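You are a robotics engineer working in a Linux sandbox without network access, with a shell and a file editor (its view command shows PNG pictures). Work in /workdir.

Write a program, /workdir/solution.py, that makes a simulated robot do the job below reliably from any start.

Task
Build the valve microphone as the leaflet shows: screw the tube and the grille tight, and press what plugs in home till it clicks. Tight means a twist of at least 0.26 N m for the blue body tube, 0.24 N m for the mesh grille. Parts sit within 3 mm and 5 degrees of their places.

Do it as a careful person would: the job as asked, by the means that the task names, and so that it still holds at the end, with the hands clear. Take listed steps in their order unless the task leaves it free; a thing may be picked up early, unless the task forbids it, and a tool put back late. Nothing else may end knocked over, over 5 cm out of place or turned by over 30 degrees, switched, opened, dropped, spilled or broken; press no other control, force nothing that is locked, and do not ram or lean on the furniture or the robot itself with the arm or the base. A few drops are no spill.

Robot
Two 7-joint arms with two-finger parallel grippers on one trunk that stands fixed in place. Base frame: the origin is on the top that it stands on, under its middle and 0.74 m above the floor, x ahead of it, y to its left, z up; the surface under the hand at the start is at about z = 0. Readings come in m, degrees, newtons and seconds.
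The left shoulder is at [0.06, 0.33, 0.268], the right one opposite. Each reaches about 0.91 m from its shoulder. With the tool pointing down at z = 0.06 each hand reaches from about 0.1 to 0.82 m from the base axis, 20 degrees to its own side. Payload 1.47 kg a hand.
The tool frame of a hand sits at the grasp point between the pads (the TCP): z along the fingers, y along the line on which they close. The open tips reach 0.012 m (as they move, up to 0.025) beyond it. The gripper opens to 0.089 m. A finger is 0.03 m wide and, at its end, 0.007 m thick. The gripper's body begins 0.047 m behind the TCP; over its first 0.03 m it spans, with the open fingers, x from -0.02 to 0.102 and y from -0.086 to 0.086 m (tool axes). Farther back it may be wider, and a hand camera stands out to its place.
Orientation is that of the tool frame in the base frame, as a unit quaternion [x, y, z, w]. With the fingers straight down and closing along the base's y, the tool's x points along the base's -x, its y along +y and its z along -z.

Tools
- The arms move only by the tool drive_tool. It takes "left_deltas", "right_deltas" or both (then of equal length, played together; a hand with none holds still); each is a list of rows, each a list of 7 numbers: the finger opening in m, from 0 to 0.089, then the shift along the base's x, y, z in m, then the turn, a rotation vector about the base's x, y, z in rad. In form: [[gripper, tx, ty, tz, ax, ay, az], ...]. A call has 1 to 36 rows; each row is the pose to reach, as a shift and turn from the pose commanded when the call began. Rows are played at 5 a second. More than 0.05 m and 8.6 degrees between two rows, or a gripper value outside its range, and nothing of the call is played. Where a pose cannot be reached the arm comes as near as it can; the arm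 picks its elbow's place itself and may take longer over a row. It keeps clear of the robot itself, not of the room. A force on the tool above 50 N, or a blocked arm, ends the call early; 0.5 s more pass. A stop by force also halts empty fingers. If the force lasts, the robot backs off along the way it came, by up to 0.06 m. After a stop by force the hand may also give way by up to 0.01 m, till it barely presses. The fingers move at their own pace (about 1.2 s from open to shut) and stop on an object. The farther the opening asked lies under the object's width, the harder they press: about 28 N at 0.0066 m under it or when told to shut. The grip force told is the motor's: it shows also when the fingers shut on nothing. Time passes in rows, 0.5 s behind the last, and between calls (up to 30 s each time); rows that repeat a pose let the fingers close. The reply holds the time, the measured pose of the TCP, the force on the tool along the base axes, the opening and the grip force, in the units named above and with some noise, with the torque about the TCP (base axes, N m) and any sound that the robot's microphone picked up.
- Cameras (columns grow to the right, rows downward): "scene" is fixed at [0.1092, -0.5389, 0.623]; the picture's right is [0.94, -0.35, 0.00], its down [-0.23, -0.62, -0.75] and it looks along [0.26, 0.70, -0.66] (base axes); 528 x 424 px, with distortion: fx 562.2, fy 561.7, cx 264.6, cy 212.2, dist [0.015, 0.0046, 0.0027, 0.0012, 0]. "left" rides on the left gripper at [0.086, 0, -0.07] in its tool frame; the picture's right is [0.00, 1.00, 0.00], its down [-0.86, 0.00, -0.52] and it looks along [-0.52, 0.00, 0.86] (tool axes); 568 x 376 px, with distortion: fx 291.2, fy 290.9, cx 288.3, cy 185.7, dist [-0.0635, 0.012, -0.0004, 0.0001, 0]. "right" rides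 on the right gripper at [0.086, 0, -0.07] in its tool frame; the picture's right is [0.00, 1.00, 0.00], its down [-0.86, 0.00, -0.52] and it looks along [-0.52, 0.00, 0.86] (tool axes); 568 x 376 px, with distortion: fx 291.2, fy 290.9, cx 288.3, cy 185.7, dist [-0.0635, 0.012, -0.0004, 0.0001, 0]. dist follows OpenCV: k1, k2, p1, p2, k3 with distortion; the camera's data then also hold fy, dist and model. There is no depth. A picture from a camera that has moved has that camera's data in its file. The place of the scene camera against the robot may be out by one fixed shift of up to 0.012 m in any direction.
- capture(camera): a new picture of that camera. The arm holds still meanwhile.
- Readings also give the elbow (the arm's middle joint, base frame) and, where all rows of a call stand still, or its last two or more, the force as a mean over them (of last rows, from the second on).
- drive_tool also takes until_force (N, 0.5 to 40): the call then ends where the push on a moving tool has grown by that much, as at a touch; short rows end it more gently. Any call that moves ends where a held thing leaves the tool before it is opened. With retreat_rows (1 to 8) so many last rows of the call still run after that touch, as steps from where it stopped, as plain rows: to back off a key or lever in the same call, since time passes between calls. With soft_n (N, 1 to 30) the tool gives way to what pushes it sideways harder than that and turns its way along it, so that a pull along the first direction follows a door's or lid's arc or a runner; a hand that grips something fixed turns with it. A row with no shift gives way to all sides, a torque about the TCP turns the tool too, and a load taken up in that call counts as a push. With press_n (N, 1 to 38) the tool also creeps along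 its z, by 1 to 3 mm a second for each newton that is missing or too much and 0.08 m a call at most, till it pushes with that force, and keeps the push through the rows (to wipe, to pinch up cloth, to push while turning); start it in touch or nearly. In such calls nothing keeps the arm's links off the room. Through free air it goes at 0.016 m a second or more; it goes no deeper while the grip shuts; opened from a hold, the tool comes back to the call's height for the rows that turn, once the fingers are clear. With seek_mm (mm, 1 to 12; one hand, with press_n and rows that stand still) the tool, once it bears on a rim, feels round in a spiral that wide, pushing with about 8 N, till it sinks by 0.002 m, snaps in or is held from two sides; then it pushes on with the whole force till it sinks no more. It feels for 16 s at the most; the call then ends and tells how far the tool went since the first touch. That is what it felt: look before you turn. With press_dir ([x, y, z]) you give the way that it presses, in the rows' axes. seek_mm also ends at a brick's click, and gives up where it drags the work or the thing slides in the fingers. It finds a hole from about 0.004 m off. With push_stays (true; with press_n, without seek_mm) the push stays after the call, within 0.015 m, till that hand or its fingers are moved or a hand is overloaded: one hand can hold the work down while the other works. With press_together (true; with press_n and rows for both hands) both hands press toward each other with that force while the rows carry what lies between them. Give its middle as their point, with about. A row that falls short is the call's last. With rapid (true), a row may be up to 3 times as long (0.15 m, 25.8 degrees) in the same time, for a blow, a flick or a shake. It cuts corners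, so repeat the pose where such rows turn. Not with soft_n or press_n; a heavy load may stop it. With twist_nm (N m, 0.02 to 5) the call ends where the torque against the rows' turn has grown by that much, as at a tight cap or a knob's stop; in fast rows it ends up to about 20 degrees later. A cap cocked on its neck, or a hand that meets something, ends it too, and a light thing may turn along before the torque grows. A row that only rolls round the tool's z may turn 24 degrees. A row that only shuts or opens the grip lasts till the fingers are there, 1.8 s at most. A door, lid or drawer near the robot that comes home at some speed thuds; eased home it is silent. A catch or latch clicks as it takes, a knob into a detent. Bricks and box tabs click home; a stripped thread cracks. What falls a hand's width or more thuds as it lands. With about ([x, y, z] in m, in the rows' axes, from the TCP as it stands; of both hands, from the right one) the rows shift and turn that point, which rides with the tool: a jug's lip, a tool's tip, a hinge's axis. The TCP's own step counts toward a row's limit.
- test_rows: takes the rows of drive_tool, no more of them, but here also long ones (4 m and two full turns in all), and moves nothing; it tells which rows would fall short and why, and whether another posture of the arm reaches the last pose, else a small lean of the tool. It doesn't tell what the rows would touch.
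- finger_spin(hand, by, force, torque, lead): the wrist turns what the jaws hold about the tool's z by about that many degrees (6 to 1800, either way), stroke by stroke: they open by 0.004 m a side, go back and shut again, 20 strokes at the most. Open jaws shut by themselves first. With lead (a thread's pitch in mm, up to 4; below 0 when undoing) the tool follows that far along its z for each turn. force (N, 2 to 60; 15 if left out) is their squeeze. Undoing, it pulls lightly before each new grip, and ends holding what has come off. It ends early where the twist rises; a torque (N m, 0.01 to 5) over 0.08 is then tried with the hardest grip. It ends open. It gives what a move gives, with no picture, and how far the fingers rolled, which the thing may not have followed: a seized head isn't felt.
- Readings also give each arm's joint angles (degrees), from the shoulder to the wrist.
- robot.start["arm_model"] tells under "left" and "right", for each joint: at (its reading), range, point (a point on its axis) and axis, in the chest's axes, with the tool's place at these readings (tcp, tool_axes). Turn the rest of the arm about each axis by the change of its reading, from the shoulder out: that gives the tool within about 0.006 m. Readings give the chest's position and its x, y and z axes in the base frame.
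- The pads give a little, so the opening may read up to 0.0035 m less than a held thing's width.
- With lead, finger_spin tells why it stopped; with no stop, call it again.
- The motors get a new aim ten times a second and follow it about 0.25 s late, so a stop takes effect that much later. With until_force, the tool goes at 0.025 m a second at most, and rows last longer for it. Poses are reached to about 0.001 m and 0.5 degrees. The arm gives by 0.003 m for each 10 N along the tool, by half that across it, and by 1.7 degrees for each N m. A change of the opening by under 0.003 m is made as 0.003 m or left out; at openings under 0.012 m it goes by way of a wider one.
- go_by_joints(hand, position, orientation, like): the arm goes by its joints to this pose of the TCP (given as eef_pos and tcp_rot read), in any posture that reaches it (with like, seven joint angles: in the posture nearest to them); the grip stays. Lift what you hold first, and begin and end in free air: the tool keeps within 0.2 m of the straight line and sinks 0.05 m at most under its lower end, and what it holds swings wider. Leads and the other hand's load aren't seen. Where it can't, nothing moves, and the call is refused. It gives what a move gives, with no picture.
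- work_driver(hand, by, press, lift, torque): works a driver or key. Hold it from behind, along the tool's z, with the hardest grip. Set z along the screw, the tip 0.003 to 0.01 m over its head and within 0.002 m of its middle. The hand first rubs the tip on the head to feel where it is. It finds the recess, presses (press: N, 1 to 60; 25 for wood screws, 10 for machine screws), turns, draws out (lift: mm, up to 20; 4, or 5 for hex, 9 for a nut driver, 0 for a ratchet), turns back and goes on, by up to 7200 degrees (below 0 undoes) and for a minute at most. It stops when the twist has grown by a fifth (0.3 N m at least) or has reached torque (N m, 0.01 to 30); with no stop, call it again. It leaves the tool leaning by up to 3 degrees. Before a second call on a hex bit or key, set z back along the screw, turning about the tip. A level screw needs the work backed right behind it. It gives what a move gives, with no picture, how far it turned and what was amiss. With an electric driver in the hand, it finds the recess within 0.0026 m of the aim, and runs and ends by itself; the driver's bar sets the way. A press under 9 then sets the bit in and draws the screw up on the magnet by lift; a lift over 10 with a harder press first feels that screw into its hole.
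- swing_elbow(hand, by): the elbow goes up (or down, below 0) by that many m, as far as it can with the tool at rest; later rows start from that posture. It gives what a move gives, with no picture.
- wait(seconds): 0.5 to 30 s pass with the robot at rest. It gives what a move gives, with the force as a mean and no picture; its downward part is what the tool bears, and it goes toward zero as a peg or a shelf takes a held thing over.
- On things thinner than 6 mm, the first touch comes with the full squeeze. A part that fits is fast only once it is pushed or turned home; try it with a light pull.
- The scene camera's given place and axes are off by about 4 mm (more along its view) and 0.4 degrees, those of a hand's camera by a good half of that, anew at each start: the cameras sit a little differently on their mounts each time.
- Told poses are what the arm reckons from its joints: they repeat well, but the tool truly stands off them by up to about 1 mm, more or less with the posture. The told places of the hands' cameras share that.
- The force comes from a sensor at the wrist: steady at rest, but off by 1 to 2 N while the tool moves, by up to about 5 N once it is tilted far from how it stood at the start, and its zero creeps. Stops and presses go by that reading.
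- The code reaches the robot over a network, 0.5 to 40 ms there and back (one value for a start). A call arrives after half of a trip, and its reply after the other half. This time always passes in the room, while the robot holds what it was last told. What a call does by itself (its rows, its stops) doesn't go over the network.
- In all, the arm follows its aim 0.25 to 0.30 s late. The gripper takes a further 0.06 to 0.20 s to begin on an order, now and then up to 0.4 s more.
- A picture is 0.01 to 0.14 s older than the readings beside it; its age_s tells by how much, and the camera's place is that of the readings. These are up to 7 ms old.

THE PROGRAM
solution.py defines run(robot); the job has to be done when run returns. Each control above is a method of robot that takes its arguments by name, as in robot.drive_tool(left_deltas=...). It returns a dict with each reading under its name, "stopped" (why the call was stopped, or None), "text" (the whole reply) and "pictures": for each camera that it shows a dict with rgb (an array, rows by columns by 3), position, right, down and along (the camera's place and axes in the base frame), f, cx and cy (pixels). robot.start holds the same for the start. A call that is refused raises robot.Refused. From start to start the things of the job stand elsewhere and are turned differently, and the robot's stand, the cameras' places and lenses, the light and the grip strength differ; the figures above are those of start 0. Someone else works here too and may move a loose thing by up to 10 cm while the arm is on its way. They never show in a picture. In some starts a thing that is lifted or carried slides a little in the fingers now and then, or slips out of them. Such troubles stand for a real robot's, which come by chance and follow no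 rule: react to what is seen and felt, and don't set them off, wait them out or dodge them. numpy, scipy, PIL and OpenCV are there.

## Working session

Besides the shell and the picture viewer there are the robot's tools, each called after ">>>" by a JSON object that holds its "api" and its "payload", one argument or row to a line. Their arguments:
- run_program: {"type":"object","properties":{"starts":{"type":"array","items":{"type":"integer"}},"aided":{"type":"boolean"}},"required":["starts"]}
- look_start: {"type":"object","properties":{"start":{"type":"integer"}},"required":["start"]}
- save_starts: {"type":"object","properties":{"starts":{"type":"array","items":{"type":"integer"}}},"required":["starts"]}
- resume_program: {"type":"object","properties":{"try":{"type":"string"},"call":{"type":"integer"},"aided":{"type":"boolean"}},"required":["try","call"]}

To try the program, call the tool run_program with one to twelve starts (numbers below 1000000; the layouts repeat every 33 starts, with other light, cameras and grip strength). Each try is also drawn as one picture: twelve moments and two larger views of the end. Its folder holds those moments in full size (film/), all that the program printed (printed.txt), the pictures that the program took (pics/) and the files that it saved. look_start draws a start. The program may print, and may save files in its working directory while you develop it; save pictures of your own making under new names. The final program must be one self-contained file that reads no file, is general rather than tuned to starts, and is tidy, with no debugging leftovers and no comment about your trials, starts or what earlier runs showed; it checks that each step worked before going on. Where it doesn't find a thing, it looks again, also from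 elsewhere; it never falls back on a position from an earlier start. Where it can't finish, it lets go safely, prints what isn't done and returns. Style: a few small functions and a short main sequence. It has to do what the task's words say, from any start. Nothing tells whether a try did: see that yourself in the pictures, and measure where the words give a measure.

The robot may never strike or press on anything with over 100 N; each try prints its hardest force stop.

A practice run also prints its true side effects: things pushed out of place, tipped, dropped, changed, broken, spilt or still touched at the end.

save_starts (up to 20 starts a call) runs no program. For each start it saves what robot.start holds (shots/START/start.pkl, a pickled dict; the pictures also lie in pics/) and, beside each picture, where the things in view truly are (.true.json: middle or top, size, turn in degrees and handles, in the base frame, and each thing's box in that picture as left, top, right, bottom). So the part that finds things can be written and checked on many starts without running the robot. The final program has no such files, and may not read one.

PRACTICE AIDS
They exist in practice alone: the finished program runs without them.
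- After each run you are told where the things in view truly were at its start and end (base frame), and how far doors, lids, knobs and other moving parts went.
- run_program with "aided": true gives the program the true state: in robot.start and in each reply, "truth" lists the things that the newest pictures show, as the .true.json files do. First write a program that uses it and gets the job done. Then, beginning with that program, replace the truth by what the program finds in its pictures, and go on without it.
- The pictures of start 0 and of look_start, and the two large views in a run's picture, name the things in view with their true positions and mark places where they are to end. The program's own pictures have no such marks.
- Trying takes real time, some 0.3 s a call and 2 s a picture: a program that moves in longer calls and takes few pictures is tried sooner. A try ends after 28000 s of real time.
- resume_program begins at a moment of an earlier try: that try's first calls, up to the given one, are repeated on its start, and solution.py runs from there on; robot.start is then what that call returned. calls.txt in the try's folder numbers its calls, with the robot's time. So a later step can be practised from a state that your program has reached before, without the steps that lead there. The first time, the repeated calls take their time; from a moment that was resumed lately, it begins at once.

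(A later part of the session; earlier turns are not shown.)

```bash
cd /workdir && cat src/60_bench.py src/70_taking.py src/80_fitting.py
```

```text
# ---------------------------------------------------------------- the work place

MAST = [bar("black", 220, 60, 0, 150), bar("black", 240, 60, 0, 900, at=(-80, 0))]
UNSEEN = [bar("black", 400, 500, 0, 480, at=(-260, y)) for y in (-700, 700)] + [bar("black", 3000, 3000, 0, 900, (1400, 1840))]
PARKED = np.radians([-55, 0, 0, 100, 0, 80, 0])


class Clutter:
    """Room kept over all that isn't bare table: the farther in from the table's visible wood, the higher."""

    CORNER, CELL = np.array([0.0, -0.9]), 0.01

    def __init__(self, views=(), shapes=()):
        cells = np.moveaxis(np.mgrid[:80, :180, :1], 0, -1)[:, :, 0] * self.CELL + np.r_[self.CORNER, 0]
        free = (cells[..., 0] < 0.17) | (not views)
        for view in views:
            column, row = np.moveaxis(np.clip(view.project(cells) + 0.5, 0, view.size - 1).astype(int), -1, 0)
            wood = (np.abs(cv2.blur(view.colours, (5, 5)) - WOOD) < [0.12, 0.15, 1.0]).all(2)
            free |= (wood & ~view.blind)[row, column] & (norm(cells - view.pose[:3, 3] * [1, 1, 0], axis=2) < 0.3)
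        if shapes:
            free |= Solid(shapes).distance(cells + [0, 0, 0.01]) < 0.02
        free = cv2.morphologyEx(np.uint8(free), cv2.MORPH_CLOSE, np.ones((5, 5)))
        free = cv2.morphologyEx(free, cv2.MORPH_OPEN, np.ones((5, 5)))
        self.depth = (cv2.distanceTransform(1 - free, cv2.DIST_L2, 5) - cv2.distanceTransform(free, cv2.DIST_L2, 5)) * self.CELL

    def distance(self, points):
        i, j = np.moveaxis(np.clip((points[..., :2] - self.CORNER) / self.CELL + 0.5, 0, [79, 179]).astype(int), -1, 0)
        depth = self.depth[i, j]
        return np.maximum(np.maximum(-depth, 0.55 * (points[..., 2] - 0.06 - 1.5 * depth)), points[..., 2] - 0.27)


class Bench:
    """The two hands and all that is known of the table."""

    def __init__(self, robot):
        self.hands = left, right = Hand(robot, "left"), Hand(robot, "right")
        left.other, right.other = right, left
        self.places, self.fitted, self.clutter = {}, {}, Clutter()

    def poses(self):
        return self.places | {name: self.places["base"] @ T for name, T in self.fitted.items()}

    def shapes(self, but=()):
        return shapes_of(self.poses(), but)

    def room(self, hand, points, but=(), more=()):
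        """How far each point of this hand or its arm is from the table, the things on it and the robot, as far as 0.1 m."""
        own, other = (h.arm.points[0, :2] / MM for h in (hand, hand.other))
        robot = [rod("white", 130, 0, 330, at=own), rod("white", 130, 0, 330, at=other), rod("white", 260, 170, 360, at=other)]
        low, high = points.reshape(-1, 3).min(0), points.reshape(-1, 3).max(0)
        near = [s for s in self.shapes(but) + robot + MAST + UNSEEN + list(more)
                if norm(s.pose[:3, 3] - np.clip(s.pose[:3, 3], low, high)) < norm(s.half) + 0.04]
        return np.minimum(np.minimum(points[..., 2].clip(max=0.1), self.clutter.distance(points)), Solid(near).distance(points))

    def effort(self, hand, poses, opening, backs=(0,), but=(), more=(), way=None, spare=0.0):
        """A cost for each pose of the tool, reached from so far back along it: for lack of room and for a strained arm."""
        joints, cost = hand.arm.solve(poses)
        cost += crowding(self.room(hand, hand.arm.balls(joints), but, more) - 0.04, 0.04)
        ways = np.stack([backed(poses, back, way) for back in backs], axis=1)
        if backs[-1]:
            cost = np.maximum(cost, 0.7 * hand.arm.solve(ways[:, -1], joints)[1])
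        millimetres = np.rint(np.broadcast_to(opening, len(poses)) / MM).astype(int)
        for size in np.unique(millimetres):
            chosen = (millimetres == size) & (cost < NEVER)
            if chosen.any():
                points, margin = cloud(size)
                cost[chosen] += crowding(self.room(hand, apply(ways[chosen], points) + [0, 0, 0.0025], but, more), margin + spare)
        return cost

    def travel(self, hand, target, back=0.0, way=None):
        """Brings the tool through free air to so far behind the target, in the posture that suits the target."""
        goal = backed(target, back, way)
        near, strain = hand.arm.solve(np.array([goal, target]), hand.joints)
        short = np.abs(near[0] - hand.joints).max() < 0.6 and norm((goal - hand.pose)[:3, 3]) < 0.1
        if strain.max() < 4 and short and self._clearance(hand, np.linspace(hand.joints, near[0], 8)).min() > 0.001:
            hand.move(goal, rest=0)
        else:
            self.swing(hand, hand.arm.solve(goal[None], hand.arm.solve(target[None])[0])[0][0])
        if norm(step_between(hand.pose, goal) * [1, 1, 1, 0.1, 0.1, 0.1]) > 0.008:
            raise Trouble(f"the {hand.side} arm did not get where it should")

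    def swing(self, hand, joints):
        """Takes the arm to this posture by the way that has most room, and by another where the robot refuses that."""
        shunned = []
        while len(shunned) < 4:
            refused = next((stop for stop in self._route(hand, joints, shunned) if not hand.swing(stop)), None)
            if refused is None:
                return
            shunned.append(refused)
        raise Trouble(f"the {hand.side} arm found no way")

    def _route(self, hand, joints, shunned):
        """The postures along a short and roomy way, from a random search that begins with ways which rise, cross and sink."""
        ends = np.array([hand.joints, joints])
        raised = np.tile(hand.arm.chain(ends)[0], (7, 1, 1, 1))
        raised[..., 2, 3] = np.maximum(raised[..., 2, 3], np.c_[[0, 0.12, 0.17, 0.22, 0.27, 0.32, 0.38]])
        corners = hand.arm.solve(raised.reshape(-1, 4, 4), np.tile(ends, (7, 1)))[0].reshape(7, 2, 7)
        young = np.stack([corners[:, 0] * 0 + ends[0], corners[:, 0], corners.mean(1), corners[:, 1], corners[:, 1] * 0 + ends[1]], axis=1)
        routes, costs = np.zeros((0, 5, 7)), np.zeros(0)
        for width in (0.35, 0.3, 0.2, 0.15, 0.1, 0):
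            length, risk = self._weigh(hand, young, shunned)
            routes, costs = np.r_[routes, young], np.r_[costs, length + risk]
            if risk[(length + risk).argmin()] < 0.15 and (length + risk).min() == costs.min():
                break
            young = np.repeat(routes[np.argsort(costs)[:4]], 6, axis=0)
            noise = RANDOM.normal(size=(24, 3, 7)) * (RANDOM.random((24, 3, 1)) < 0.6) * (RANDOM.random((24, 1, 7)) < 0.5)
            young[:, 1:-1] = np.clip(young[:, 1:-1] + width * noise * [1, 0.6, 0, 0.8, 1, 1.5, 2], *hand.arm.limits * 0.97)
        route = routes[costs.argmin()]
        note("route", *[x[0] for x in self._weigh(hand, route[None], shunned)], len(costs))
        steps = np.abs(np.diff(route, axis=0)) / ([0.7] * 6 + [1.6])
        return [stop for a, b, step in zip(route, route[1:], steps.max(1)) if step > 0.02
                for stop in np.linspace(a, b, int(step) + 2)[1:]]

    def _weigh(self, hand, routes, shunned):
        """For each route its length, and a cost for the stretches that pass close to something."""
        path = np.linspace(routes[:, :-1], routes[:, 1:], 15, axis=2).reshape(len(routes), 4, 15, 7)
        marks, middles = path[:, :, ::2], path[:, :, 1::2]
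        tool = hand.arm.chain(marks.reshape(-1, 7))[0][:, :3, 3].reshape(len(routes), 4, 8, 3)
        lengths = norm(np.diff(tool, axis=2), axis=3) + 0.06 * norm(np.diff(marks, axis=2), axis=3)
        room = self._clearance(hand, middles.reshape(-1, 7)).reshape(lengths.shape)
        danger = 10 * np.maximum(1 - room / 0.04, 0) ** 2 + 30 * np.maximum(1 - room / 0.006, 0)
        for posture in shunned:
            danger += 100 * np.exp(-np.square((middles - posture)[..., :6] / 0.25).sum(3))
        return lengths.sum((1, 2)), (danger * lengths).sum((1, 2))

    def _clearance(self, hand, path):
        """For each posture, the room that the arm, its gripper and its load have."""
        points, more = cloud(round(hand.opening / MM))[0][::5], hand.other.body()
        if hand.load:
            points = np.r_[points, apply(hand.held, surface(hand.load)[0][::25])]
        return np.minimum(self.room(hand, apply(hand.arm.chain(path)[0], points), more=more).min(1),
                          self.room(hand, hand.arm.balls(path), more=more).min(1) - 0.04)

    def park(self, hand):
        if norm((hand.arm.chain(PARKED[None])[0][0] - hand.pose)[:3, 3]) > 0.03:
            self.swing(hand, PARKED)

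    def survey(self, hand):
        """Pictures straight down on this hand's half of the table."""
        views = []
        self.park(hand.other)
        for y in (0.48, 0.29, 0.1):
            self.travel(hand, frame([0.31, hand.sign * y, 0.36], [0, 0, -1], [0, 1, 0]) @ inv(CAMERA))
            views.append(hand.look())
        return views

    def vantage(self, hand, sights, wish, distances=(0.14, 0.18, 0.23), slopes=(25, 40, 55)):
        """Brings the camera to where it sees these points, from the direction that wish(directions) costs least."""
        middle, more = sights.mean(0), hand.other.body()
        cameras = np.array([shift(*middle) @ turn("z", bearing) @ turn("x", -90 - slope) @ shift(z=-distance) @ turn("z", roll) @ turn("x", aim)
                            for bearing, slope, distance, roll, aim in product(range(0, 360, 20), slopes, distances, (0, 90, 180, 270), (0, -18))])
        poses, rays = cameras @ inv(CAMERA), middle - cameras[:, :3, 3]
        screen = Solid([s for s in self.shapes() + more if s.paint != "glass"])

        def further(k):
            hidden = screen.hides(np.tile(sights, (len(k), 1)), np.repeat(cameras[k, :3, 3], len(sights), axis=0))
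            return self.effort(hand, poses[k], hand.opening, (0, 0.03), more=more, spare=0.02) + 4 * hidden.reshape(len(k), -1).mean(1)

        best, _ = cheapest(10 * norm(rays, axis=1) + wish(unit(rays)) + 0.6 * poses[:, 2, 2], further)
        if best is not None:
            self.travel(hand, poses[best])


def backed(poses, back, way=None):
    """Tool poses drawn back along their own z, or else along the given way."""
    return poses @ shift(z=-back) if way is None else shift(*back * np.asarray(way)) @ poses


# ---------------------------------------------------------------- taking parts

SURE = 0.45
IN_HAND = (1.5, 0.3, 1.5, 0.5, 4, 0.5)
BETWEEN_ARMS = (1.2, 1.2, 1.2, 0.3, 0.3, 0.3)


def note(*words):
    pass


def take_stock(bench):
    """Surveys the table and finds everything on it."""
    views = []
    for hand in bench.hands[::-1]:
        seen = bench.survey(hand)
        hand.calibrate(seen)
        views += seen
    for name in SHAPES:
        if name not in bench.fitted:
            bench.places[name], merit = search(name, views, bench.poses())[0]
            note("found", name, merit, bench.places[name])
    bench.clutter = Clutter(views, bench.shapes())


def is_round(name):
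    return TOP_GRIPS[name][0][1] == ROUND


def fitting_costs(bench, hand, name):
    """For each kind of grasp, how hard it would be for this hand to set the part in its place."""
    grasps = list({(g.kind, *np.round(g.pose[:2, 1], 3)): g for g in top_grasps(name)[::-1]}.values())
    poses = bench.places["base"] @ shift(*np.array(SEATS[name][:3]) * MM) @ np.array([g.pose for g in grasps])
    cost = bench.effort(hand, poses, np.array([g.width + 0.007 for g in grasps]), (0, 0.02, 0.06), [name], way=UP)
    return {g.kind: min(c for c, h in zip(cost, grasps) if h.kind == g.kind) for g in grasps}


def choose_grasp(bench, name, hands, fitting):
    """The cheapest way to take a resting part: the hand, the grasp and the part's pose as that grasp counts it."""
    T = bench.places[name]
    if "ring" in name and way_of(T) == 2:
        T = T @ shift(z=0.0065) @ turn("x", 180)
    if is_round(name) and way_of(T) == 1:
        T = frame(T[:3, 3], T[:3, 2], UP)
    grasps = (top_grasps, side_grasps, foot_grasps)[way_of(T)](name)
    poses, openings = T @ np.array([g.pose for g in grasps]), np.array([g.width + 2 * g.gap for g in grasps])
    cost = np.array([g.cost for g in grasps]) + 2 * (1 + poses[:, 2, 2]) + NEVER * (poses[:, 2, 2] > -0.4)
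    choices = []
    for hand in hands:
        turning = 0.3 * norm(steps_to(hand.pose[None], poses)[:, 3:], axis=1) * (len(hands) == 1)
        onward = min(g.cost + fitting[hand.other][g.kind] for g in top_grasps(name)) if way_of(T) else [fitting[hand][g.kind] for g in grasps]
        best, least = cheapest(cost + turning + onward, lambda k: bench.effort(hand, poses[k], openings[k], (0, 0.015, 0.04, 0.08), [name]))
        if best is not None:
            choices.append((least + norm(T[:3, 3] - hand.arm.points[0]), hand, grasps[best], T))
    if not choices:
        raise Trouble(f"no hand reaches the {name}")
    note("choices", name, *[(c[1].side, round(c[0], 2), round(c[2].cost, 2), c[2].kind) for c in choices])
    return min(choices, key=lambda choice: choice[0])[1:]


def fetch(bench, name):
    """Gives the hand that holds the part by its top end."""
    fitting = {hand: fitting_costs(bench, hand, name) for hand in bench.hands}
    note("fitting", *[(h.side, {k: round(float(v), 1) for k, v in f.items()}) for h, f in fitting.items()])
    hand = pick(bench, name, fitting)
    upright = way_of(hand.pose @ hand.held) == 0
    return hand if upright else hand_over(bench, hand, fitting[hand.other])


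def pick(bench, name, fitting):
    """Takes a part off the table, looking twice on the way down, and gives the hand that holds it."""
    hand, grasp, T = choose_grasp(bench, name, bench.hands, fitting)
    bench.park(hand.other)
    views = []
    for back in (0.08, 0.03):
        bench.travel(hand, T @ grasp.pose, back)
        hand.set_grip(grasp.width + 2 * grasp.gap)
        views.append(hand.look())
        bench.places[name], merit = settle(name, T, views, bench.poses())
        note("seen", name, merit, bench.places[name], T)
        if merit < SURE:
            raise Trouble(f"the {name} has moved")
        hand, grasp, T = choose_grasp(bench, name, [hand], fitting)
    bench.travel(hand, T @ grasp.pose, 0.02)
    hand.set_grip(grasp.width + 2 * grasp.gap)
    hand.reach(T @ grasp.pose, grasp)
    hand.grasp(name, inv(hand.pose) @ T, grasp.width)
    del bench.places[name]
    hand.move(shift(z=0.05) @ hand.pose if way_of(T) == 0 else hand.pose @ shift(z=-0.05), 0.01)
    feel_load(hand)
    return hand


def feel_load(hand):
    """Looks at how the part sits between the fingers."""
    view = hand.look()
    T, found = fit(placed(SHAPES[hand.load], hand.held), hand.pose, [view], IN_HAND)
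    note("in hand", hand.load, found, T @ hand.held, hand.pose @ hand.held)
    hand.held = inv(hand.pose) @ T @ hand.held


def hand_over(bench, giver, fitting):
    """Passes a part to the other hand, which takes it by its top end, and gives that hand."""
    taker, name = giver.other, giver.load
    part = giver.held
    if is_round(name):
        part = giver.held = frame(part[:3, 3], part[:3, 2], UP if abs(part[2, 2]) < 0.8 else EYE[0, :3])
    solid, grasps = Solid(gripper(giver.opening)), top_grasps(name)

    def closeness(grasp):
        points, margin = cloud(round((grasp.width + 2 * grasp.gap) / MM))
        room = solid.distance(apply(part @ grasp.pose, points))
        return crowding(room[None] + 0.001, margin)[0] + 1 - (part @ grasp.pose)[2, 0]

    grasp = grasps[cheapest(np.array([g.cost + fitting[g.kind] - 1 for g in grasps]), lambda k: [closeness(grasps[i]) for i in k])[0]]
    between = part @ grasp.pose
    pair = frame(between[:3, 3], UP - between[:3, 2], UP + between[:3, 2] + 0.01 * between[:3, 0])
    spots = np.array([shift(x, y, z) @ turn("z", bearing) @ frame([0, 0, 0], [0, -giver.sign, 0], -UP) @ turn("z", lean) @ inv(pair)
                      for x, y, z, bearing, lean in product((0.26, 0.32, 0.38), np.arange(-0.16, 0.25, 0.08), (0.09, 0.13, 0.17, 0.22),
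                                                            (-30, 0, 30), (0, -30, 30))])

    def efforts(k):
        return (bench.effort(giver, spots[k], giver.opening, (0, 0.03, 0.06), spare=0.025)
                + bench.effort(taker, spots[k] @ between, grasp.width + 2 * grasp.gap, (0, 0.03, 0.06, 0.1), spare=0.025)
                + crowding(bench.room(giver, apply(spots[k] @ part, surface(name)[0][::20])), 0.04))

    best, cost = cheapest(12 * spots[:, 2, 3] + 3 * np.abs(spots[:, 1, 3]), efforts)
    note("hand over", name, closeness(grasp), grasp.kind, cost, spots[best][:3, 3])
    bench.travel(giver, spots[best])
    taker.set_grip(grasp.width + 2 * grasp.gap)
    own, views = giver.look(), []
    for back in (0.08, 0.025):
        bench.travel(taker, giver.pose @ giver.held @ grasp.pose, back)
        views.append(taker.look())
    T = sight_load(giver, own, views)
    bench.travel(taker, T @ grasp.pose, 0.015)
    taker.reach(T @ grasp.pose, grasp)
    taker.grasp(name, inv(taker.pose) @ T, grasp.width)
    giver.release(0.006)
    giver.move(giver.pose @ shift(z=-0.06), 0.015)
    feel_load(taker)
    bench.park(giver)
    return taker


def sight_load(holder, own, views):
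    """Where the other arm has to expect the held part, from the holder's view and from the other arm's."""
    shapes, tips = placed(SHAPES[holder.load], holder.held), fingers(holder.opening)
    pivot = shift(*middle_of(shapes))

    def part(x):
        return nudge(pivot, x[:6]) @ inv(pivot)

    def tool(x):
        return nudge(holder.pose, x[6:])

    near = placed(tips, holder.pose)
    targets = [(own, shapes, lambda x: inv(own.pose) @ holder.pose @ part(x), own.fingers)]
    for v in views:
        targets.append((v, shapes, lambda x, v=v: inv(v.pose) @ tool(x) @ part(x), v.fingers + near))
        targets.append((v, tips[:2], lambda x, v=v: inv(v.pose) @ tool(x), v.fingers + near[2:] + placed(shapes, holder.pose)))
    x, found = align(targets, spans(IN_HAND, BETWEEN_ARMS))
    note("sight load", found, x[:3] / MM, np.degrees(x[3:6]), x[6:9] / MM)
    return tool(x) @ part(x) @ holder.held


# ---------------------------------------------------------------- fitting parts

# Where each part's lower end comes to sit on the base, and the height at which it meets what takes it, in mm.
SEATS = {
    "transformer": (-11.3, -7.6, 77.5, 84), "capacitor": (-9.85, 9.1, 77.5, 84), "valve": (12.65, 0, 77.5, 84),
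    "circuit board": (0, 0, 77.6, 84), "rubber ring": (0, 0, 62, 77.6), "tube": (0, 0, 68, 77.6),
    "brass ring": (0, 0, 148, 164), "capsule": (0, 0, 166, 173.6), "grille": (0, 0, 154, 164),
    "post": (56.6, 0, 12, 35.3), "pop screen": (56.6, 0, 117, 137),
}


def choose_seat(bench, hand):
    """The held part's place on the base, rolled so that the hand has most room there."""
    name = hand.load
    seats = np.array([shift(*np.array(SEATS[name][:3]) * MM) @ turn("z", roll) for roll in (ROUND if is_round(name) else (0, 180))])
    poses = bench.places["base"] @ seats @ inv(hand.held)
    cost = bench.effort(hand, poses, hand.opening + 0.007, (0, 0.01, 0.03, 0.06), way=UP)
    note("seat", name, np.sort(cost)[:3])
    return seats[cost.argmin()]


def tool_over(bench, hand, seat, height):
    """The tool's pose that holds the part so high over where it first meets its place."""
    return bench.places["base"] @ shift(z=SEATS[hand.load][3] * MM - seat[2, 3] + height) @ seat @ inv(hand.held)


def relate(bench, hand):
    """Looks with both cameras and corrects how the part sits in the hand and where the base stands for that hand."""
    own, watch = hand.look(), hand.other.look()
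    load, base = placed(SHAPES[hand.load], hand.held), bench.places["base"]
    built = SHAPES["base"] + shapes_of(bench.fitted)
    pivot, head = shift(*middle_of(load)), shift(z=0.08)

    def part(x):
        return hand.pose @ nudge(pivot, x[:6]) @ inv(pivot)

    def stand(x):
        return base @ nudge(head, x[6:12]) @ inv(head)

    targets = []
    for view in (own, watch):
        def camera(x, view=view):
            return inv(nudge(view.pose, x[12:] * (view is watch)))
        screen = view.fingers + placed(gripper(hand.opening)[:8], hand.pose) * (view is watch)
        targets += [(view, load, lambda x, camera=camera: camera(x) @ part(x), screen + placed(built, base)),
                    (view, built, lambda x, camera=camera: camera(x) @ stand(x), screen + placed(load, hand.pose))]
    x, found = align(targets, spans(IN_HAND, (1.5, 1.5, 1, 0.2, 0.2, 1.5), BETWEEN_ARMS), (6, 3, 2, 2))
    hand.held, bench.places["base"] = inv(hand.pose) @ part(x) @ hand.held, stand(x)
    note("relate", hand.load, found, x[:3] / MM, np.degrees(x[3:6]), x[6:9] / MM, np.degrees(x[9:12]), x[12:15] / MM, hand.pose @ hand.held)
    return found


def present(bench, hand, height=0.005):
    """Holds the part true over its place, with the other hand watching from the side. Gives its place on the base."""
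    seat = choose_seat(bench, hand)
    tops = [apply(T, surface(name)[0])[:, 2].max() for name, T in bench.fitted.items()]
    clear = max(max(tops, default=0) - SEATS[hand.load][3] * MM, 0) + 0.008
    bench.travel(hand, tool_over(bench, hand, seat, 0), clear, UP)
    sights = apply(hand.pose @ hand.held, np.array([[0, 0, 0], [0, 0, 0.005]]))
    sights = np.r_[sights, sights - [0, 0, clear - 0.002]]
    bench.vantage(hand.other, sights, lambda ways: 3 * np.abs(ways @ hand.pose[:3, 0]) - ways[:, 2])
    relate(bench, hand)
    for lift in (clear, height):
        hand.move(tool_over(bench, hand, seat, lift), 0.01)
    relate(bench, hand)
    hand.move_exactly(tool_over(bench, hand, seat, 0.002))
    return seat
```

```bash
cd /workdir && cat tail.py e1.py devlib.py lg.sh mk.sh edit.py
```

```text
# ================================================================ development only
import pickle, time, os, traceback, json
np.set_printoptions(precision=2, suppress=True, linewidth=200)
TN = {'transformer': 'copper transformer', 'capacitor': 'red capacitor', 'valve': 'glass valve', 'circuit board': 'circuit board', 'rubber ring': 'rubber ring', 'tube': 'blue body tube', 'brass ring': 'brass ring', 'capsule': 'gold capsule', 'grille': 'mesh grille', 'post': 'metal post', 'pop screen': 'pop screen', 'base': 'microphone base', 'beige board': 'beige parts board', 'purple board': 'purple parts board'}


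class Spy:
    def __init__(self, robot, count=0):
        self.robot, self.start, self.Refused, self.count, self.truth, self.time, self.pics = robot, robot.start, robot.Refused, count, {}, 0, 0
        self.log = open('log.txt', 'w')

    def say(self, text):
        self.log.write(text + '\n'); self.log.flush()

    def __getattr__(self, control):
        def call(**a):
            brief = {k: (f'{len(v)}x' + str(np.array(v[-1]) * [1e3, 1e3, 1e3, 1e3, 57.3, 57.3, 57.3]) if 'deltas' in k else np.array(v) if isinstance(v, list) else v) for k, v in a.items() if k not in ('orientation', 'like', 'position')}
            try:
                r = getattr(self.robot, control)(**a)
            except self.robot.Refused as e:
                self.say(f'  #{self.count} REFUSED {control} {brief}: {e}'); raise
            self.count += 1
            for t in r.get('truth', []):
                self.truth[t['name']] = t
            if control == 'capture':
                self.say(f'  #{self.count} capture {a["camera"]}'); return r
            if control == 'test_rows':
                return r
            side = a.get('hand') or ('left' if 'left_deltas' in a else 'right')
            self.time = r['time']
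            extra = [l for l in r['text'].split('\n') if not l.startswith(('left_', 'right_', 'chest', 'time')) and 'joints allow' not in l]
            self.say(f'  #{self.count} t={r["time"]:.1f} {control} ' + ' '.join(f'{k}={v}' for k, v in brief.items()) + f' -> p={np.array(r[side + "_eef_pos"]) * 1000} F={np.array(r.get(side + "_mean force", r[side + "_force"]))} M={np.array(r[side + "_torque"])} w={r[side + "_opening"] * 1000:.1f} g={r[side + "_finger_force"]} '
                     + (f'q={np.array(r[side + "_joint angles"]).round(0)} dq={np.abs(np.array(r[side + "_joint angles"]) - a["like"]).max():.0f} ' if control == 'go_by_joints' else '') + ' | '.join(extra))
            return r
        return call


def centre_of(name, T):
    p = surface(name)[0]
    return apply(T, ((p.min(0) + p.max(0)) / 2)[None])[0]


def note(*words):
    out, name = [], next((w for w in words if isinstance(w, str) and w in SHAPES), None)
    for w in words:
        if isinstance(w, np.ndarray) and w.shape == (4, 4) and name:
            out.append(f'c={(centre_of(name, w) * 1000).round(1)} tilt={np.degrees(np.arccos(np.clip(w[2, 2], -1, 1))):.1f}')
        else:
            out.append(f'{w:.2f}' if isinstance(w, (float, np.floating)) else str(w))
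    t = SPY.truth.get(TN.get(name))
    if t and any(isinstance(w, np.ndarray) and w.shape == (4, 4) for w in words):
        out.append(f'TRUE {np.array(t["centre"]) * 1000} tilt={t["tilt"]} yaw={t["yaw"]}')
    SPY.say(' '.join(out))


_look = Hand.look


def look(self):
    view = _look(self)
    pickle.dump(dict(rgb=np.uint8(view.rgb.clip(0, 255)), pose=view.pose, side=self.side, tool=self.pose, opening=self.opening, load=self.load, held=self.held, other=[tuple(s) for s in self.other.shapes()],
                     places=BENCH.poses(), truth=dict(SPY.truth), mount=self.mount, cast=self.cast, focal=view.focal, centre=view.centre, dist=view.dist), open(f'view{SPY.count:04d}.pkl', 'wb'))
    return view


Hand.look = look


def checkpoint(label):
    state = dict(places=BENCH.places, fitted=BENCH.fitted, depth=BENCH.clutter.depth, count=SPY.count, start={k: v for k, v in FIRST.items() if k != 'truth'},
                 hands=[{k: v for k, v in h.__dict__.items() if k not in ('robot', 'other', 'arm')} for h in BENCH.hands])
    pickle.dump(state, open(f'state{SPY.count}.pkl', 'wb'))
    SPY.say(f'== CHECKPOINT {SPY.count} {label} cpu={time.process_time():.0f}')


def begin(robot, resume=None):
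    global SPY, BENCH, FIRST
    SPY = Spy(robot)
    if resume:
        state = pickle.load(open(resume, 'rb'))
        SPY.count, now, SPY.start = state['count'], robot.start, state['start']
    FIRST = SPY.start
    BENCH = Bench(SPY)
    if resume:
        BENCH.places, BENCH.fitted, BENCH.clutter.depth = state['places'], state['fitted'], state['depth']
        for h, d in zip(BENCH.hands, state['hands']):
            h.__dict__.update(d)
    return BENCH


def heard(reply):
    return 'heard' in reply['text']


def run(robot):
    bench = begin(robot, RESUME)
    try:
        if not RESUME:
            take_stock(bench)
        for name in SEATS:
            if name in bench.fitted:
                continue
            checkpoint(name)
            hand = next((h for h in bench.hands if h.load), None)
            for attempt in range(3):
                try:
                    hand = hand or fetch(bench, name)
                    break
                except Trouble as e:
                    note('TROUBLE', e)
                    for h in bench.hands:
                        h.set_grip(h.opening + 0.01 if h.load else h.grip); h.load = None
                    take_stock(bench)
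            checkpoint('held')
            seat = present(bench, hand)
            checkpoint('presented')
            down = dict(press_dir=[0, 0, -1])
            if 'ring' in name:
                hand.move(bench.places['base'] @ seat @ inv(hand.held), 0.002, until_force=4)
            elif name in ('tube', 'grille'):
                hand.play(np.zeros((10, 6)), press_n=8, seek_mm=3)
                note('set on', name, hand.pose @ hand.held)
                hand.other.look()
                hand.call('finger_spin', hand=hand.side, by=720, force=25, torque=0.3, lead=2)
                hand.grip = hand.opening
            else:
                reply = hand.play(np.zeros((10, 6)), press_n=8, seek_mm=3, **down)
                for force in (8, 12, 16, 20, 25, 30):
                    if not heard(reply):
                        reply = hand.play(np.zeros((8, 6)), press_n=force, **down)
            note('pressed', name, hand.pose @ hand.held)
            hand.other.look()
            hand.call('wait', seconds=0.5)
            hand.release(0.0035)
            bench.fitted[name] = seat
            hand.move(shift(z=0.05) @ hand.pose, 0.015)
            hand.other.look()
            note('left', name, bench.poses()[name])
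    except Exception:
        print(traceback.format_exc()[-600:])


RESUME = None
import pickle,cv2,numpy as np,time,glob
from mic import *
from mont import mont
np.set_printoptions(precision=2,suppress=True,linewidth=200)
def toolpose(w,h):
    T=shift(*w[h+'_eef_pos']); T[:3,:3]=Rotation.from_quat(w[h+'_tcp_rot']).as_matrix(); return T
def campose(p):
    T=shift(*p['position']); T[:3,:3]=Rotation.from_matrix(np.c_[p['right'],p['down'],p['along']]).as_matrix(); return T
def mkview(e,white=(1,1,1),mode='cam',mount=EYE):
    n,h,az,el,r=e; p=r['pictures'][h]; C=campose(p)
    if mode=='tool': C=toolpose(r['w'],h)@CAMERA
    w=r['w'][h+'_opening'] if 'w' in r else 0.0887
    v=View(p,C@mount,placed(fingers(w),C@inv(CAMERA)),white); v.raw=p['rgb']; v.hand=h; v.name=n; v.truth={t['name']:t for t in r.get('truth',[])}; v.tool=C@inv(CAMERA); v.opening=w
    return v
def overlay(v,shapes,T,out=380,half=None,centre=None,others=(),screen=None,gamma=0.8):
    s=Sight(v,shapes,inv(v.pose)@T,(v.fingers if screen is None else screen)+list(others),2)
    if len(s.at)<2: return np.zeros((out,out,3),np.uint8)
    u=(s.at.min(0)+s.at.max(0))/2 if centre is None else v.project(np.array([centre]))[0]
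    half=half or (np.ptp(s.at,axis=0).max()*0.6+3); k=out/(2*half)
    M=np.array([[-k,0,out/2+k*u[0]],[0,-k,out/2+k*u[1]]])
    im=cv2.warpAffine(v.raw[...,::-1].copy(),M,(out,out),flags=cv2.INTER_CUBIC); im=(255*(im/255.)**gamma).astype(np.uint8)
    for p in s.at@M[:,:2].T+M[:,2]: cv2.circle(im,(int(p[0]*16),int(p[1]*16)),14,(0,255,0),-1,cv2.LINE_AA,4)
    return im
TN={'transformer':'copper transformer','capacitor':'red capacitor','valve':'glass valve','circuit board':'circuit board','rubber ring':'rubber ring','tube':'blue body tube','brass ring':'brass ring','capsule':'gold capsule','grille':'mesh grille','post':'metal post','pop screen':'pop screen','base':'microphone base'}
MOUNTS=pickle.load(open('/workdir/mounts.pkl','rb'))
def views(run,idx=None):
    s=int(run.split('start')[1]); L=pickle.load(open(f'/workdir/runs/{run}/log.pkl','rb'))
    return [mkview(L[i],white=cast(s,L[i][1]),mount=nudge(EYE,MOUNTS[s,L[i][1]])) for i in (range(len(L)) if idx is None else idx)]
def extent(shapes):
    pts=np.concatenate([skin(s,0.001) for s in shapes]); return (pts.min(0)+pts.max(0))/2
def from_truth(name,t,shapes=None):
    shapes=shapes or SHAPES[name]; c=inv(shift(*extent(shapes))); out=[]
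    for k in range(4):
        if t['tilt']<30 or t['tilt']>150: out.append(shift(*t['centre'])@turn('z',t['yaw']+90*k)@turn('y',t['tilt'])@c)
        else: out.append(shift(*t['centre'])@turn('z',t['yaw']+90*k)@turn('y',t['tilt'])@c)
    return out
def best_from_truth(name,V,shapes=None,doubt=(1,1,1,2,2,3)):
    t=[v.truth[TN[name]] for v in V if TN[name] in v.truth][0]; shapes=shapes or SHAPES[name]
    res=[fit(shapes,T,V,doubt,reaches=(6,3,2)) for T in from_truth(name,t,shapes)]
    return max(res,key=lambda r:r[1].mean())

import functools
@functools.lru_cache(None)
def cast(s,h): return colour_cast(pickle.load(open(f'/workdir/shots/{s}/start.pkl','rb'))['pictures'][h])

BASE=SHAPES['base']; TN.update({'beige board':'beige parts board','purple board':'purple parts board'})

def rview(run,n):
    d=pickle.load(open(glob.glob(f'/workdir/runs/{run}*/view{n:04d}.pkl')[0],'rb'))
    pic=dict(rgb=d['rgb'],f=d['focal'][0],fy=d['focal'][1],cx=d['centre'][0],cy=d['centre'][1],dist=d['dist'])
    v=View(pic,d['pose'],placed(fingers(d['opening']),d['tool']),(1,1,1))
    v.rgb=d['rgb'].astype(np.float32)+0.5; v.colours=colours(v.rgb); v.raw=d['rgb']; v.d=d; v.truth=d['truth']; v.tool=d['tool']
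    v.other=[Shape(*s) for s in d['other']]
    return v
def crop(v,centre,half,out=380,gamma=0.8):
    u=v.project(np.array([centre]))[0]; k=out/(2*half)
    M=np.array([[-k,0,out/2+k*u[0]],[0,-k,out/2+k*u[1]]])
    im=cv2.warpAffine(v.raw[...,::-1].copy(),M,(out,out),flags=cv2.INTER_CUBIC); return (255*(im/255.)**gamma).astype(np.uint8)
import re
def view_numbers(run,pattern):
    """numbers of the views taken just before notes that match"""
    out=[];last=[]
    for l in open(glob.glob(f'/workdir/runs/{run}*/log.txt')[0]):
        m=re.match(r'  #(\d+) capture',l)
        if m: last=(last+[int(m.group(1))])[-3:]
        elif re.search(pattern,l): out.append((list(last),l.strip()))
    return out
#!/bin/bash
# notes and unusual calls of a run: lg.sh RUN [width] [from-regex] [to-regex]
sed -n "/${3:-.}/,/${4:-NEVERMORE}/p" /workdir/runs/$1*/log.txt | grep -v "^  #.*\(go_by_joints hand=[a-z]* ->.*dq=[0-9]* *$\| wait .*g=[0-9.]* *$\|capture\)" | grep -v "^  #[0-9]* t=[0-9.]* drive_tool [a-z_]*=[0-9]*x\[[^]]*\] -> .*g=[0-9.]* *$" | grep -v "^  #.*until_force=5 -> .*g=[0-9.]* *$" | grep -v "^route [0-9.]* 0\.[0-2]" | sed 's/_deltas=[0-9]*x\[0\. 0\. 0\. 0\. 0\. 0\. 0\.\]//; s/press_dir=\[ 0  0 -1\] //; s/drive_tool //' | grep -v "^choices\|^fitting" | cut -c1-${2:-400}
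#!/bin/bash
# usage: mk.sh experiment.py  -> solution.py = mic.py + tail.py + experiment
cd /workdir && python build.py && cat mic.py tail.py $1 > solution.py && python -c "import solution"
import glob
def sub(file, old, new, count=1):
    p=glob.glob(f'/workdir/src/{file}*.py')[0] if file[0].isdigit() else f'/workdir/{file}'
    s=open(p).read()
    assert s.count(old)>=1, f'not found in {p}: {old[:60]}'
    assert count!=1 or s.count(old)==1, f'ambiguous in {p}: {old[:60]}'
    open(p,'w').write(s.replace(old,new))
def between(file, start, end, new):
    p=glob.glob(f'/workdir/src/{file}*.py')[0] if file[0].isdigit() else f'/workdir/{file}'
    s=open(p).read(); assert s.count(start)==1, f'{start} x{s.count(start)}'; i=s.index(start); j=s.index(end,i+1) if end else len(s)
    open(p,'w').write(s[:i]+new+s[j:])
```

```bash
cd /workdir && ./lg.sh 016_start5 230 | sed -n '1,200p' | grep -v "^route" | head -90; ls runs/017_start5 runs/017_start5/pics
```

```text
found base 0.73 c=[263.1  -0.4  42.6] tilt=0.0 TRUE [263.   0.  42.] tilt=0 yaw=121.0
found beige board 0.57 c=[260.9 235.3  10.5] tilt=0.0 TRUE [260. 235.  11.] tilt=0 yaw=-90.0
found purple board 0.47 c=[ 260.2 -254.9   16.4] tilt=0.0 TRUE [ 260. -255.   17.] tilt=0 yaw=-90.0
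found tube 0.64 c=[ 320.7 -179.8   57.2] tilt=0.8 TRUE [ 320. -180.   57.] tilt=0 yaw=-90.0
found pop screen 1.14 c=[ 320.6 -329.3   61.2] tilt=0.2 TRUE [ 320. -330.   62.] tilt=0 yaw=-90.0
found post 0.67 c=[ 320.7 -246.8   71.2] tilt=0.4 TRUE [ 320. -247.   72.] tilt=0 yaw=-90.0
found grille 0.61 c=[ 220.6 -411.6   29.6] tilt=99.4 TRUE [ 220. -412.   30.] tilt=100 yaw=-107.0
found circuit board 0.80 c=[266.7 175.5  13.4] tilt=85.9 TRUE [265. 176.  13.] tilt=86 yaw=-26.0
found rubber ring 0.91 c=[315.1 292.2  12.4] tilt=0.3 TRUE [314. 293.  13.] tilt=0 yaw=-123.0
found brass ring 0.80 c=[ 200.4 -180.1   13.4] tilt=2.5 TRUE [ 200. -180.   13.] tilt=0 yaw=-90.0
found capsule 0.64 c=[ 271.8 -353.    14.5] tilt=87.7 TRUE [ 273. -345.   15.] tilt=90 yaw=-15.0
found capacitor 0.79 c=[332.7 173.   14.6] tilt=91.2 TRUE [332. 173.  14.] tilt=90 yaw=166.0
found transformer 0.72 c=[349.9 219.1  16. ] tilt=90.7 TRUE [349. 220.  16.] tilt=90 yaw=44.0
found valve 0.66 c=[218.5 312.9  16.7] tilt=90.7 TRUE [218. 314.  17.] tilt=90 yaw=-165.0
== CHECKPOINT 46 transformer cpu=25
seen transformer 0.74 c=[349.4 219.3  16.3] tilt=92.1 c=[349.9 219.1  16.1] tilt=90.7 TRUE [349. 220.  16.] tilt=90 yaw=44.0
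seen transformer 0.72 c=[349.2 219.6  16.6] tilt=93.8 c=[349.4 219.3  16.3] tilt=92.1 TRUE [349. 220.  16.] tilt=90 yaw=44.0
in hand transformer 0.62 c=[351.7 217.1  66.1] tilt=94.6 c=[351.2 217.6  66.3] tilt=93.9 TRUE [351. 217.  66.] tilt=90 yaw=43.0
hand over transformer 0.02 (13.9, 0) 1.76 [0.28 0.2  0.08]
sight load [0.61 0.62 0.48 0.7  0.41] [-0.56 -0.    0.58] [ 0.   -1.72 -0.11] [0.48 0.81 0.15]
in hand transformer 0.45 c=[261.2 183.6  72.1] tilt=52.4 c=[261.1 183.2  72.4] tilt=51.3 TRUE [261. 183.  72.] tilt=49 yaw=28.0
== CHECKPOINT 92 held cpu=28
seat transformer [0. 0. 0.]
relate transformer [0.54 0.67 0.66 0.57] [0.16 0.04 0.2 ] [ 0.02  2.6  -0.  ] [-1.25  0.44 -1.53] [-0.02 -0.12 -0.02] [ 0.87 -1.38 -0.26] c=[257.4 -12.4 106.3] tilt=2.6 TRUE [257. -12. 107.] tilt=4 yaw=-143.0
relate transformer [0.59 0.67 0.68 0.55] [-0.29  0.03  0.28] [-0.02  0.33  0.  ] [ 0.01 -0.05 -0.17] [-0.03 -0.14 -0.17] [ 0.85 -1.47 -0.41] c=[255.7 -12.6 102.8] tilt=0.7 TRUE [256. -12. 103.] tilt=2 yaw=-143.0
== CHECKPOINT 116 presented cpu=31
  #117 t=190.6 right press_n=8 seek_mm=3 -> p=[258.4 -12.7 122.5] F=[ 0.14 -1.14  7.12] M=[0.03 0.04 0.  ] w=13.6 g=27.7 the right tool went since the first touch: [0.0014, -0.0011, -0.0005] | stopped in row 10 (right hand): it sa
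  #118 t=192.8 right press_n=8 -> p=[258.4 -11.9 122. ] F=[-1.67 -1.39  7.21] M=[0.01 0.08 0.01] w=13.6 g=27.8 
  #119 t=194.9 right press_n=12 -> p=[258.6 -11.4 121.7] F=[-2.83 -2.45 11.41] M=[-0.06  0.05  0.01] w=13.6 g=28.0 
  #120 t=197.1 right press_n=16 -> p=[258.5 -11.2 120.8] F=[-3.1  -3.45 14.73] M=[-0.04  0.08  0.01] w=13.6 g=27.8 heard: snap
pressed transformer c=[257.9 -11.5  90.2] tilt=1.2 TRUE [258. -12.  92.] tilt=4 yaw=-142.0
left transformer c=[256.1 -13.   90.6] tilt=0.3 TRUE [257. -12.  92.] tilt=0 yaw=-142.0
== CHECKPOINT 127 capacitor cpu=31
seen capacitor 0.79 c=[331.6 172.5  14.5] tilt=90.9 c=[332.7 173.   14.6] tilt=91.2 TRUE [332. 173.  14.] tilt=90 yaw=166.0
seen capacitor 0.77 c=[331.7 172.6  14.5] tilt=91.1 c=[331.6 172.5  14.5] tilt=90.9 TRUE [332. 173.  14.] tilt=90 yaw=166.0
in hand capacitor 0.46 c=[325.9 152.2  59.2] tilt=91.5 c=[325.6 152.5  59.5] tilt=91.2 TRUE [326. 153.  60.] tilt=90 yaw=166.0
hand over capacitor 0.09 (10.5, 0) 1.81 [0.28 0.12 0.06]
sight load [0.53 0.64 0.38 0.6  0.47] [-0.67 -0.22  0.33] [ 0.12 -0.98 -0.26] [0.17 0.95 0.75]
in hand capacitor 0.47 c=[268.7  96.6  62. ] tilt=31.6 c=[268.7  96.5  62.3] tilt=32.0 TRUE [269.  97.  61.] tilt=31 yaw=69.0
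== CHECKPOINT 180 held cpu=42
seat capacitor [0. 0. 0.]
  #180 REFUSED go_by_joints {'hand': 'right'}: it found no way there; nothing moved
relate capacitor [0.62 0.66 0.75 0.65] [-1.39 -0.31  1.74] [-0.03 -0.15  0.  ] [ 0.17  0.72 -0.22] [0.04 0.12 0.07] [-1.67  1.   -0.38] c=[246.8   1.9 132.4] tilt=0.3 TRUE [248.   2. 133.] tilt=0 yaw=-156.0
relate capacitor [0.59 0.62 0.66 0.59] [-0.26 -0.04  0.31] [ 0.03  0.14 -0.  ] [ 0.08 -0.05  0.04] [0.   0.04 0.01] [-1.51  0.99 -0.45] c=[248.5   3.  108.6] tilt=0.3 TRUE [250.   3. 110.] tilt=0 yaw=-156.0
== CHECKPOINT 207 presented cpu=45
  #208 t=331.1 right press_n=8 seek_mm=3 -> p=[250.6   4.9 134.7] F=[ 0.07 -1.18  7.54] M=[-0.2   0.07  0.02] w=10.8 g=28.4 the right tool went since the first touch: [0.0004, 0.0013, -0.0018]
  #209 t=333.2 right press_n=8 -> p=[250.8   4.9 134.7] F=[-1.4  -3.78  7.78] M=[-0.05  0.1   0.02] w=10.8 g=27.4 
  #210 t=335.4 right press_n=12 -> p=[251.2   5.1 133.6] F=[-0.73 -5.15 11.06] M=[-0.17  0.03  0.02] w=10.8 g=27.8 heard: snap
pressed capacitor c=[250.2   4.4  96. ] tilt=0.4 TRUE [250.   4.  99.] tilt=4 yaw=-150.0
left capacitor c=[248.6   2.7  97.5] tilt=0.1 TRUE [250.   3.  99.] tilt=0 yaw=-150.0
== CHECKPOINT 217 valve cpu=45
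seen valve 0.42 c=[217.4 313.5  17.1] tilt=89.6 c=[218.5 312.9  16.7] tilt=90.7 TRUE [218. 314.  17.] tilt=90 yaw=-165.0
TROUBLE the valve has moved
found base 0.67 c=[263.3  -1.5  42.4] tilt=0.0 TRUE [263.   0.  42.] tilt=0 yaw=121.0
found beige board 0.58 c=[260.6 234.9  10.6] tilt=0.0 TRUE [260. 235.  11.] tilt=0 yaw=-90.0
found purple board 0.52 c=[ 260.  -254.2   16.6] tilt=0.0 TRUE [ 260. -255.   17.] tilt=0 yaw=-90.0
found tube 0.66 c=[ 320.7 -179.    57.6] tilt=1.0 TRUE [ 320. -180.   57.] tilt=0 yaw=-90.0
found pop screen 1.17 c=[ 320.2 -329.2   61.8] tilt=0.5 TRUE [ 320. -330.   62.] tilt=0 yaw=-90.0
found post 0.76 c=[ 320.3 -246.4   71.8] tilt=0.3 TRUE [ 320. -247.   72.] tilt=0 yaw=-90.0
found grille 0.56 c=[ 219.5 -412.5   28.5] tilt=96.5 TRUE [ 220. -412.   30.] tilt=100 yaw=-107.0
found circuit board 0.77 c=[266.6 175.2  14. ] tilt=86.6 TRUE [265. 176.  13.] tilt=86 yaw=-26.0
found rubber ring 0.89 c=[315.  292.2  13.8] tilt=2.8 TRUE [314. 293.  13.] tilt=0 yaw=-123.0
found brass ring 0.77 c=[ 200.  -179.1   13.9] tilt=3.6 TRUE [ 200. -180.   13.] tilt=0 yaw=-90.0
found capsule 0.76 c=[ 273.1 -344.1   15.5] tilt=88.2 TRUE [ 273. -345.   15.] tilt=90 yaw=-15.0
found valve 0.66 c=[218.1 312.5  17.6] tilt=91.6 TRUE [218. 314.  17.] tilt=90 yaw=-165.0
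seen valve 0.47 c=[217.9 314.   17.1] tilt=90.1 c=[218.1 312.5  17.6] tilt=91.6 TRUE [218. 314.  17.] tilt=90 yaw=-165.0
seen valve 0.48 c=[217.9 314.   17.2] tilt=89.7 c=[217.9 314.   17.1] tilt=90.1 TRUE [218. 314.  17.] tilt=90 yaw=-165.0
in hand valve 0.42 c=[230.7 315.9  65.7] tilt=87.6 c=[230.1 317.2  65.8] tilt=89.6 TRUE [230. 317.  65.] tilt=90 yaw=-167.0
hand over valve 0.00 (16, 0) 2.01 [0.24 0.12 0.11]
  #303 REFUSED go_by_joints {'hand': 'right'}: it found no way there; nothing moved
sight load [0.36 0.5  0.52 0.46 0.51] [-0.25 -0.1   0.79] [-0.01 -2.47 -0.5 ] [-1.12 -2.11  0.87]
in hand valve 0.45 c=[248.5 140.8 108.6] tilt=45.1 c=[248.2 140.3 108. ] tilt=46.3 TRUE [250. 143. 109.] tilt=47 yaw=-152.0
== CHECKPOINT 335 held cpu=76
seat valve [0. 0. 0.]
relate valve [0.51 0.71 0.53 0.68] [ 1.96  0.3  -2.29] [-0.43 -1.73  0.  ] [ 0.12  1.87 -0.28] [ 0.04 -0.08  0.59] [-0.17 -0.49 -0.17] c=[276.3   4.5 157.8] tilt=1.8 TRUE [277.   5. 157.] tilt=2 yaw=142.0
relate valve [0.52 0.67 0.41 0.65] [-0.62  0.01 -0.17] [ 0.28  2.69 -0.  ] [ 0.02 -0.09  0.62] [0.03 0.02 0.11] [-0.25 -0.42  0.36] c=[272.6   6.  118.6] tilt=2.9 TRUE [273.   6. 118.] tilt=1 yaw=143.0
== CHECKPOINT 355 presented cpu=79
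  #356 t=571.4 left press_n=8 seek_mm=3 -> p=[273.1   8.7 134.4] F=[1.06 0.8  7.79] M=[0.02 0.01 0.  ] w=15.6 g=28.3 the left tool went since the first touch: [0.0005, 0.002, -0.0002] | stopped in row 10 (left hand): it sank and b
  #357 t=573.5 left press_n=8 -> p=[273.6   8.3 134.3] F=[-1.99  0.8   7.35] M=[ 0.09  0.11 -0.01] w=15.6 g=28.4 
  #358 t=575.7 left press_n=12 -> p=[273.3   8.1 134.2] F=[-2.88  2.43 11.21] M=[ 0.16  0.08 -0.01] w=15.6 g=28.0 
  #359 t=577.9 left press_n=16 -> p=[273.8   7.9 133.9] F=[-3.68  2.69 15.46] M=[ 0.2   0.13 -0.01] w=15.6 g=27.7 
  #360 t=580.0 left press_n=20 -> p=[275.3   7.5 132.9] F=[-3.03  3.87 19.14] M=[ 0.21  0.15 -0.02] w=15.6 g=27.7 
  #361 t=582.2 left press_n=25 -> p=[275.6   6.9 132.3] F=[-3.    5.39 23.89] M=[ 0.29  0.08 -0.02] w=15.6 g=28.0 
  #362 t=584.4 left press_n=30 -> p=[276.9   6.2 131.4] F=[-2.38  7.11 29.13] M=[ 0.35 -0.02 -0.03] w=15.6 g=28.1 
pressed valve c=[278.    4.9 104.1] tilt=2.4 TRUE [278.   5. 105.] tilt=10 yaw=142.0
left valve c=[273.3   6.7 105.2] tilt=0.1 TRUE [273.   6. 107.] tilt=0 yaw=141.0
== CHECKPOINT 369 circuit board cpu=79
seen circuit board 0.78 c=[265.3 175.4  13.1] tilt=86.3 c=[266.6 175.2  14. ] tilt=86.6 TRUE [265. 176.  13.] tilt=86 yaw=-26.0
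seen circuit board 0.74 c=[265.4 175.5  13.2] tilt=86.2 c=[265.3 175.4  13.1] tilt=86.3 TRUE [265. 176.  13.] tilt=86 yaw=-26.0
in hand circuit board 0.63 c=[262.3 169.7  62.4] tilt=86.1 c=[261.7 169.6  62.4] tilt=86.2 TRUE [262. 169.  61.] tilt=86 yaw=-26.0
runs/017_start5:
calls.txt
film
film.png
log.txt
pics
printed.txt
solution.py
view0366.pkl
view0369.pkl
view0375.pkl

runs/017_start5/pics:
410_left.json
410_left.png
413_left.json
413_left.png
419_left.json
419_left.png
```

```bash
cd /workdir && sed -n '345,360p' runs/016_start5/calls.txt | cut -c1-200; grep -n "#35[0-6] " runs/016_start5/log.txt | cut -c1-220; head -5 runs/017_start5/calls.txt | cut -c1-200; tail -25 runs/017_start5/calls.txt | cut -c1-150 | head -8; cat runs/017_start5/printed.txt | head
```

```text
345 550.4 s capture
346 551.6 s drive_tool
347 553.2 s drive_tool
348 554.2 s wait
349 554.2 s capture
350 555.3 s wait
351 555.3 s capture
352 556.7 s drive_tool
353 557.7 s drive_tool
354 558.7 s drive_tool
355 559.7 s drive_tool
356 571.4 s drive_tool
357 573.5 s drive_tool
358 575.7 s drive_tool
359 577.9 s drive_tool
360 580.0 s drive_tool
472:  #350 t=555.3 wait seconds=0.5 -> p=[324.  -56.2 143.8] F=[-0.05 -0.11  0.91] M=[-0.11 -0.05 -0.08] w=28.0 g=0.1 
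473:  #351 capture right
475:  #352 t=556.7 drive_tool left_deltas=3x[ 0.    2.05  0.52 -4.76  0.31  2.86  0.2 ] -> p=[272.4   6.7 138.6] F=[ 1.62 -0.53  1.52] M=[-0.01  0.03  0.  ] w=15.6 g=27.5 
476:  #353 t=557.7 drive_tool left_deltas=2x[0.   0.03 0.07 1.46 0.01 0.28 0.12] -> p=[272.4   6.8 139.2] F=[ 0.9 -0.8 -0.1] M=[ 0.04 -0.05  0.01] w=15.6 g=28.1 
477:  #354 t=558.7 drive_tool left_deltas=2x[ 0.    0.03  0.01  1.1  -0.08  0.09  0.05] -> p=[272.7   7.1 140.7] F=[ 1.5 -0.7 -0.2] M=[0.05 0.03 0.01] w=15.6 g=28.1 
478:  #355 t=559.7 drive_tool left_deltas=2x[ 0.   -0.15 -0.17  0.2  -0.08  0.09  0.05] -> p=[272.5   7.4 140.8] F=[ 2.7 -0.6 -0.1] M=[-0.02 -0.02  0.03] w=15.6 g=28.3 
480:  #356 t=571.4 drive_tool left_deltas=10x[0. 0. 0. 0. 0. 0. 0.] press_n=8 seek_mm=3 press_dir=[ 0  0 -1] -> p=[273.1   8.7 134.4] F=[1.06 0.8  7.79] M=[0.02 0.01 0.  ] w=15.6 g=28.3 the left tool went since the first
1 1.6 s go_by_joints
2 3.2 s go_by_joints
3 4.8 s go_by_joints
4 7.2 s go_by_joints
5 9.4 s go_by_joints
351 557.5 s capture
352 558.9 s drive_tool
353 559.9 s drive_tool
354 560.8 s drive_tool
355 561.8 s drive_tool
356 562.9 s wait
357 564.1 s drive_tool
358 565.1 s wait
```

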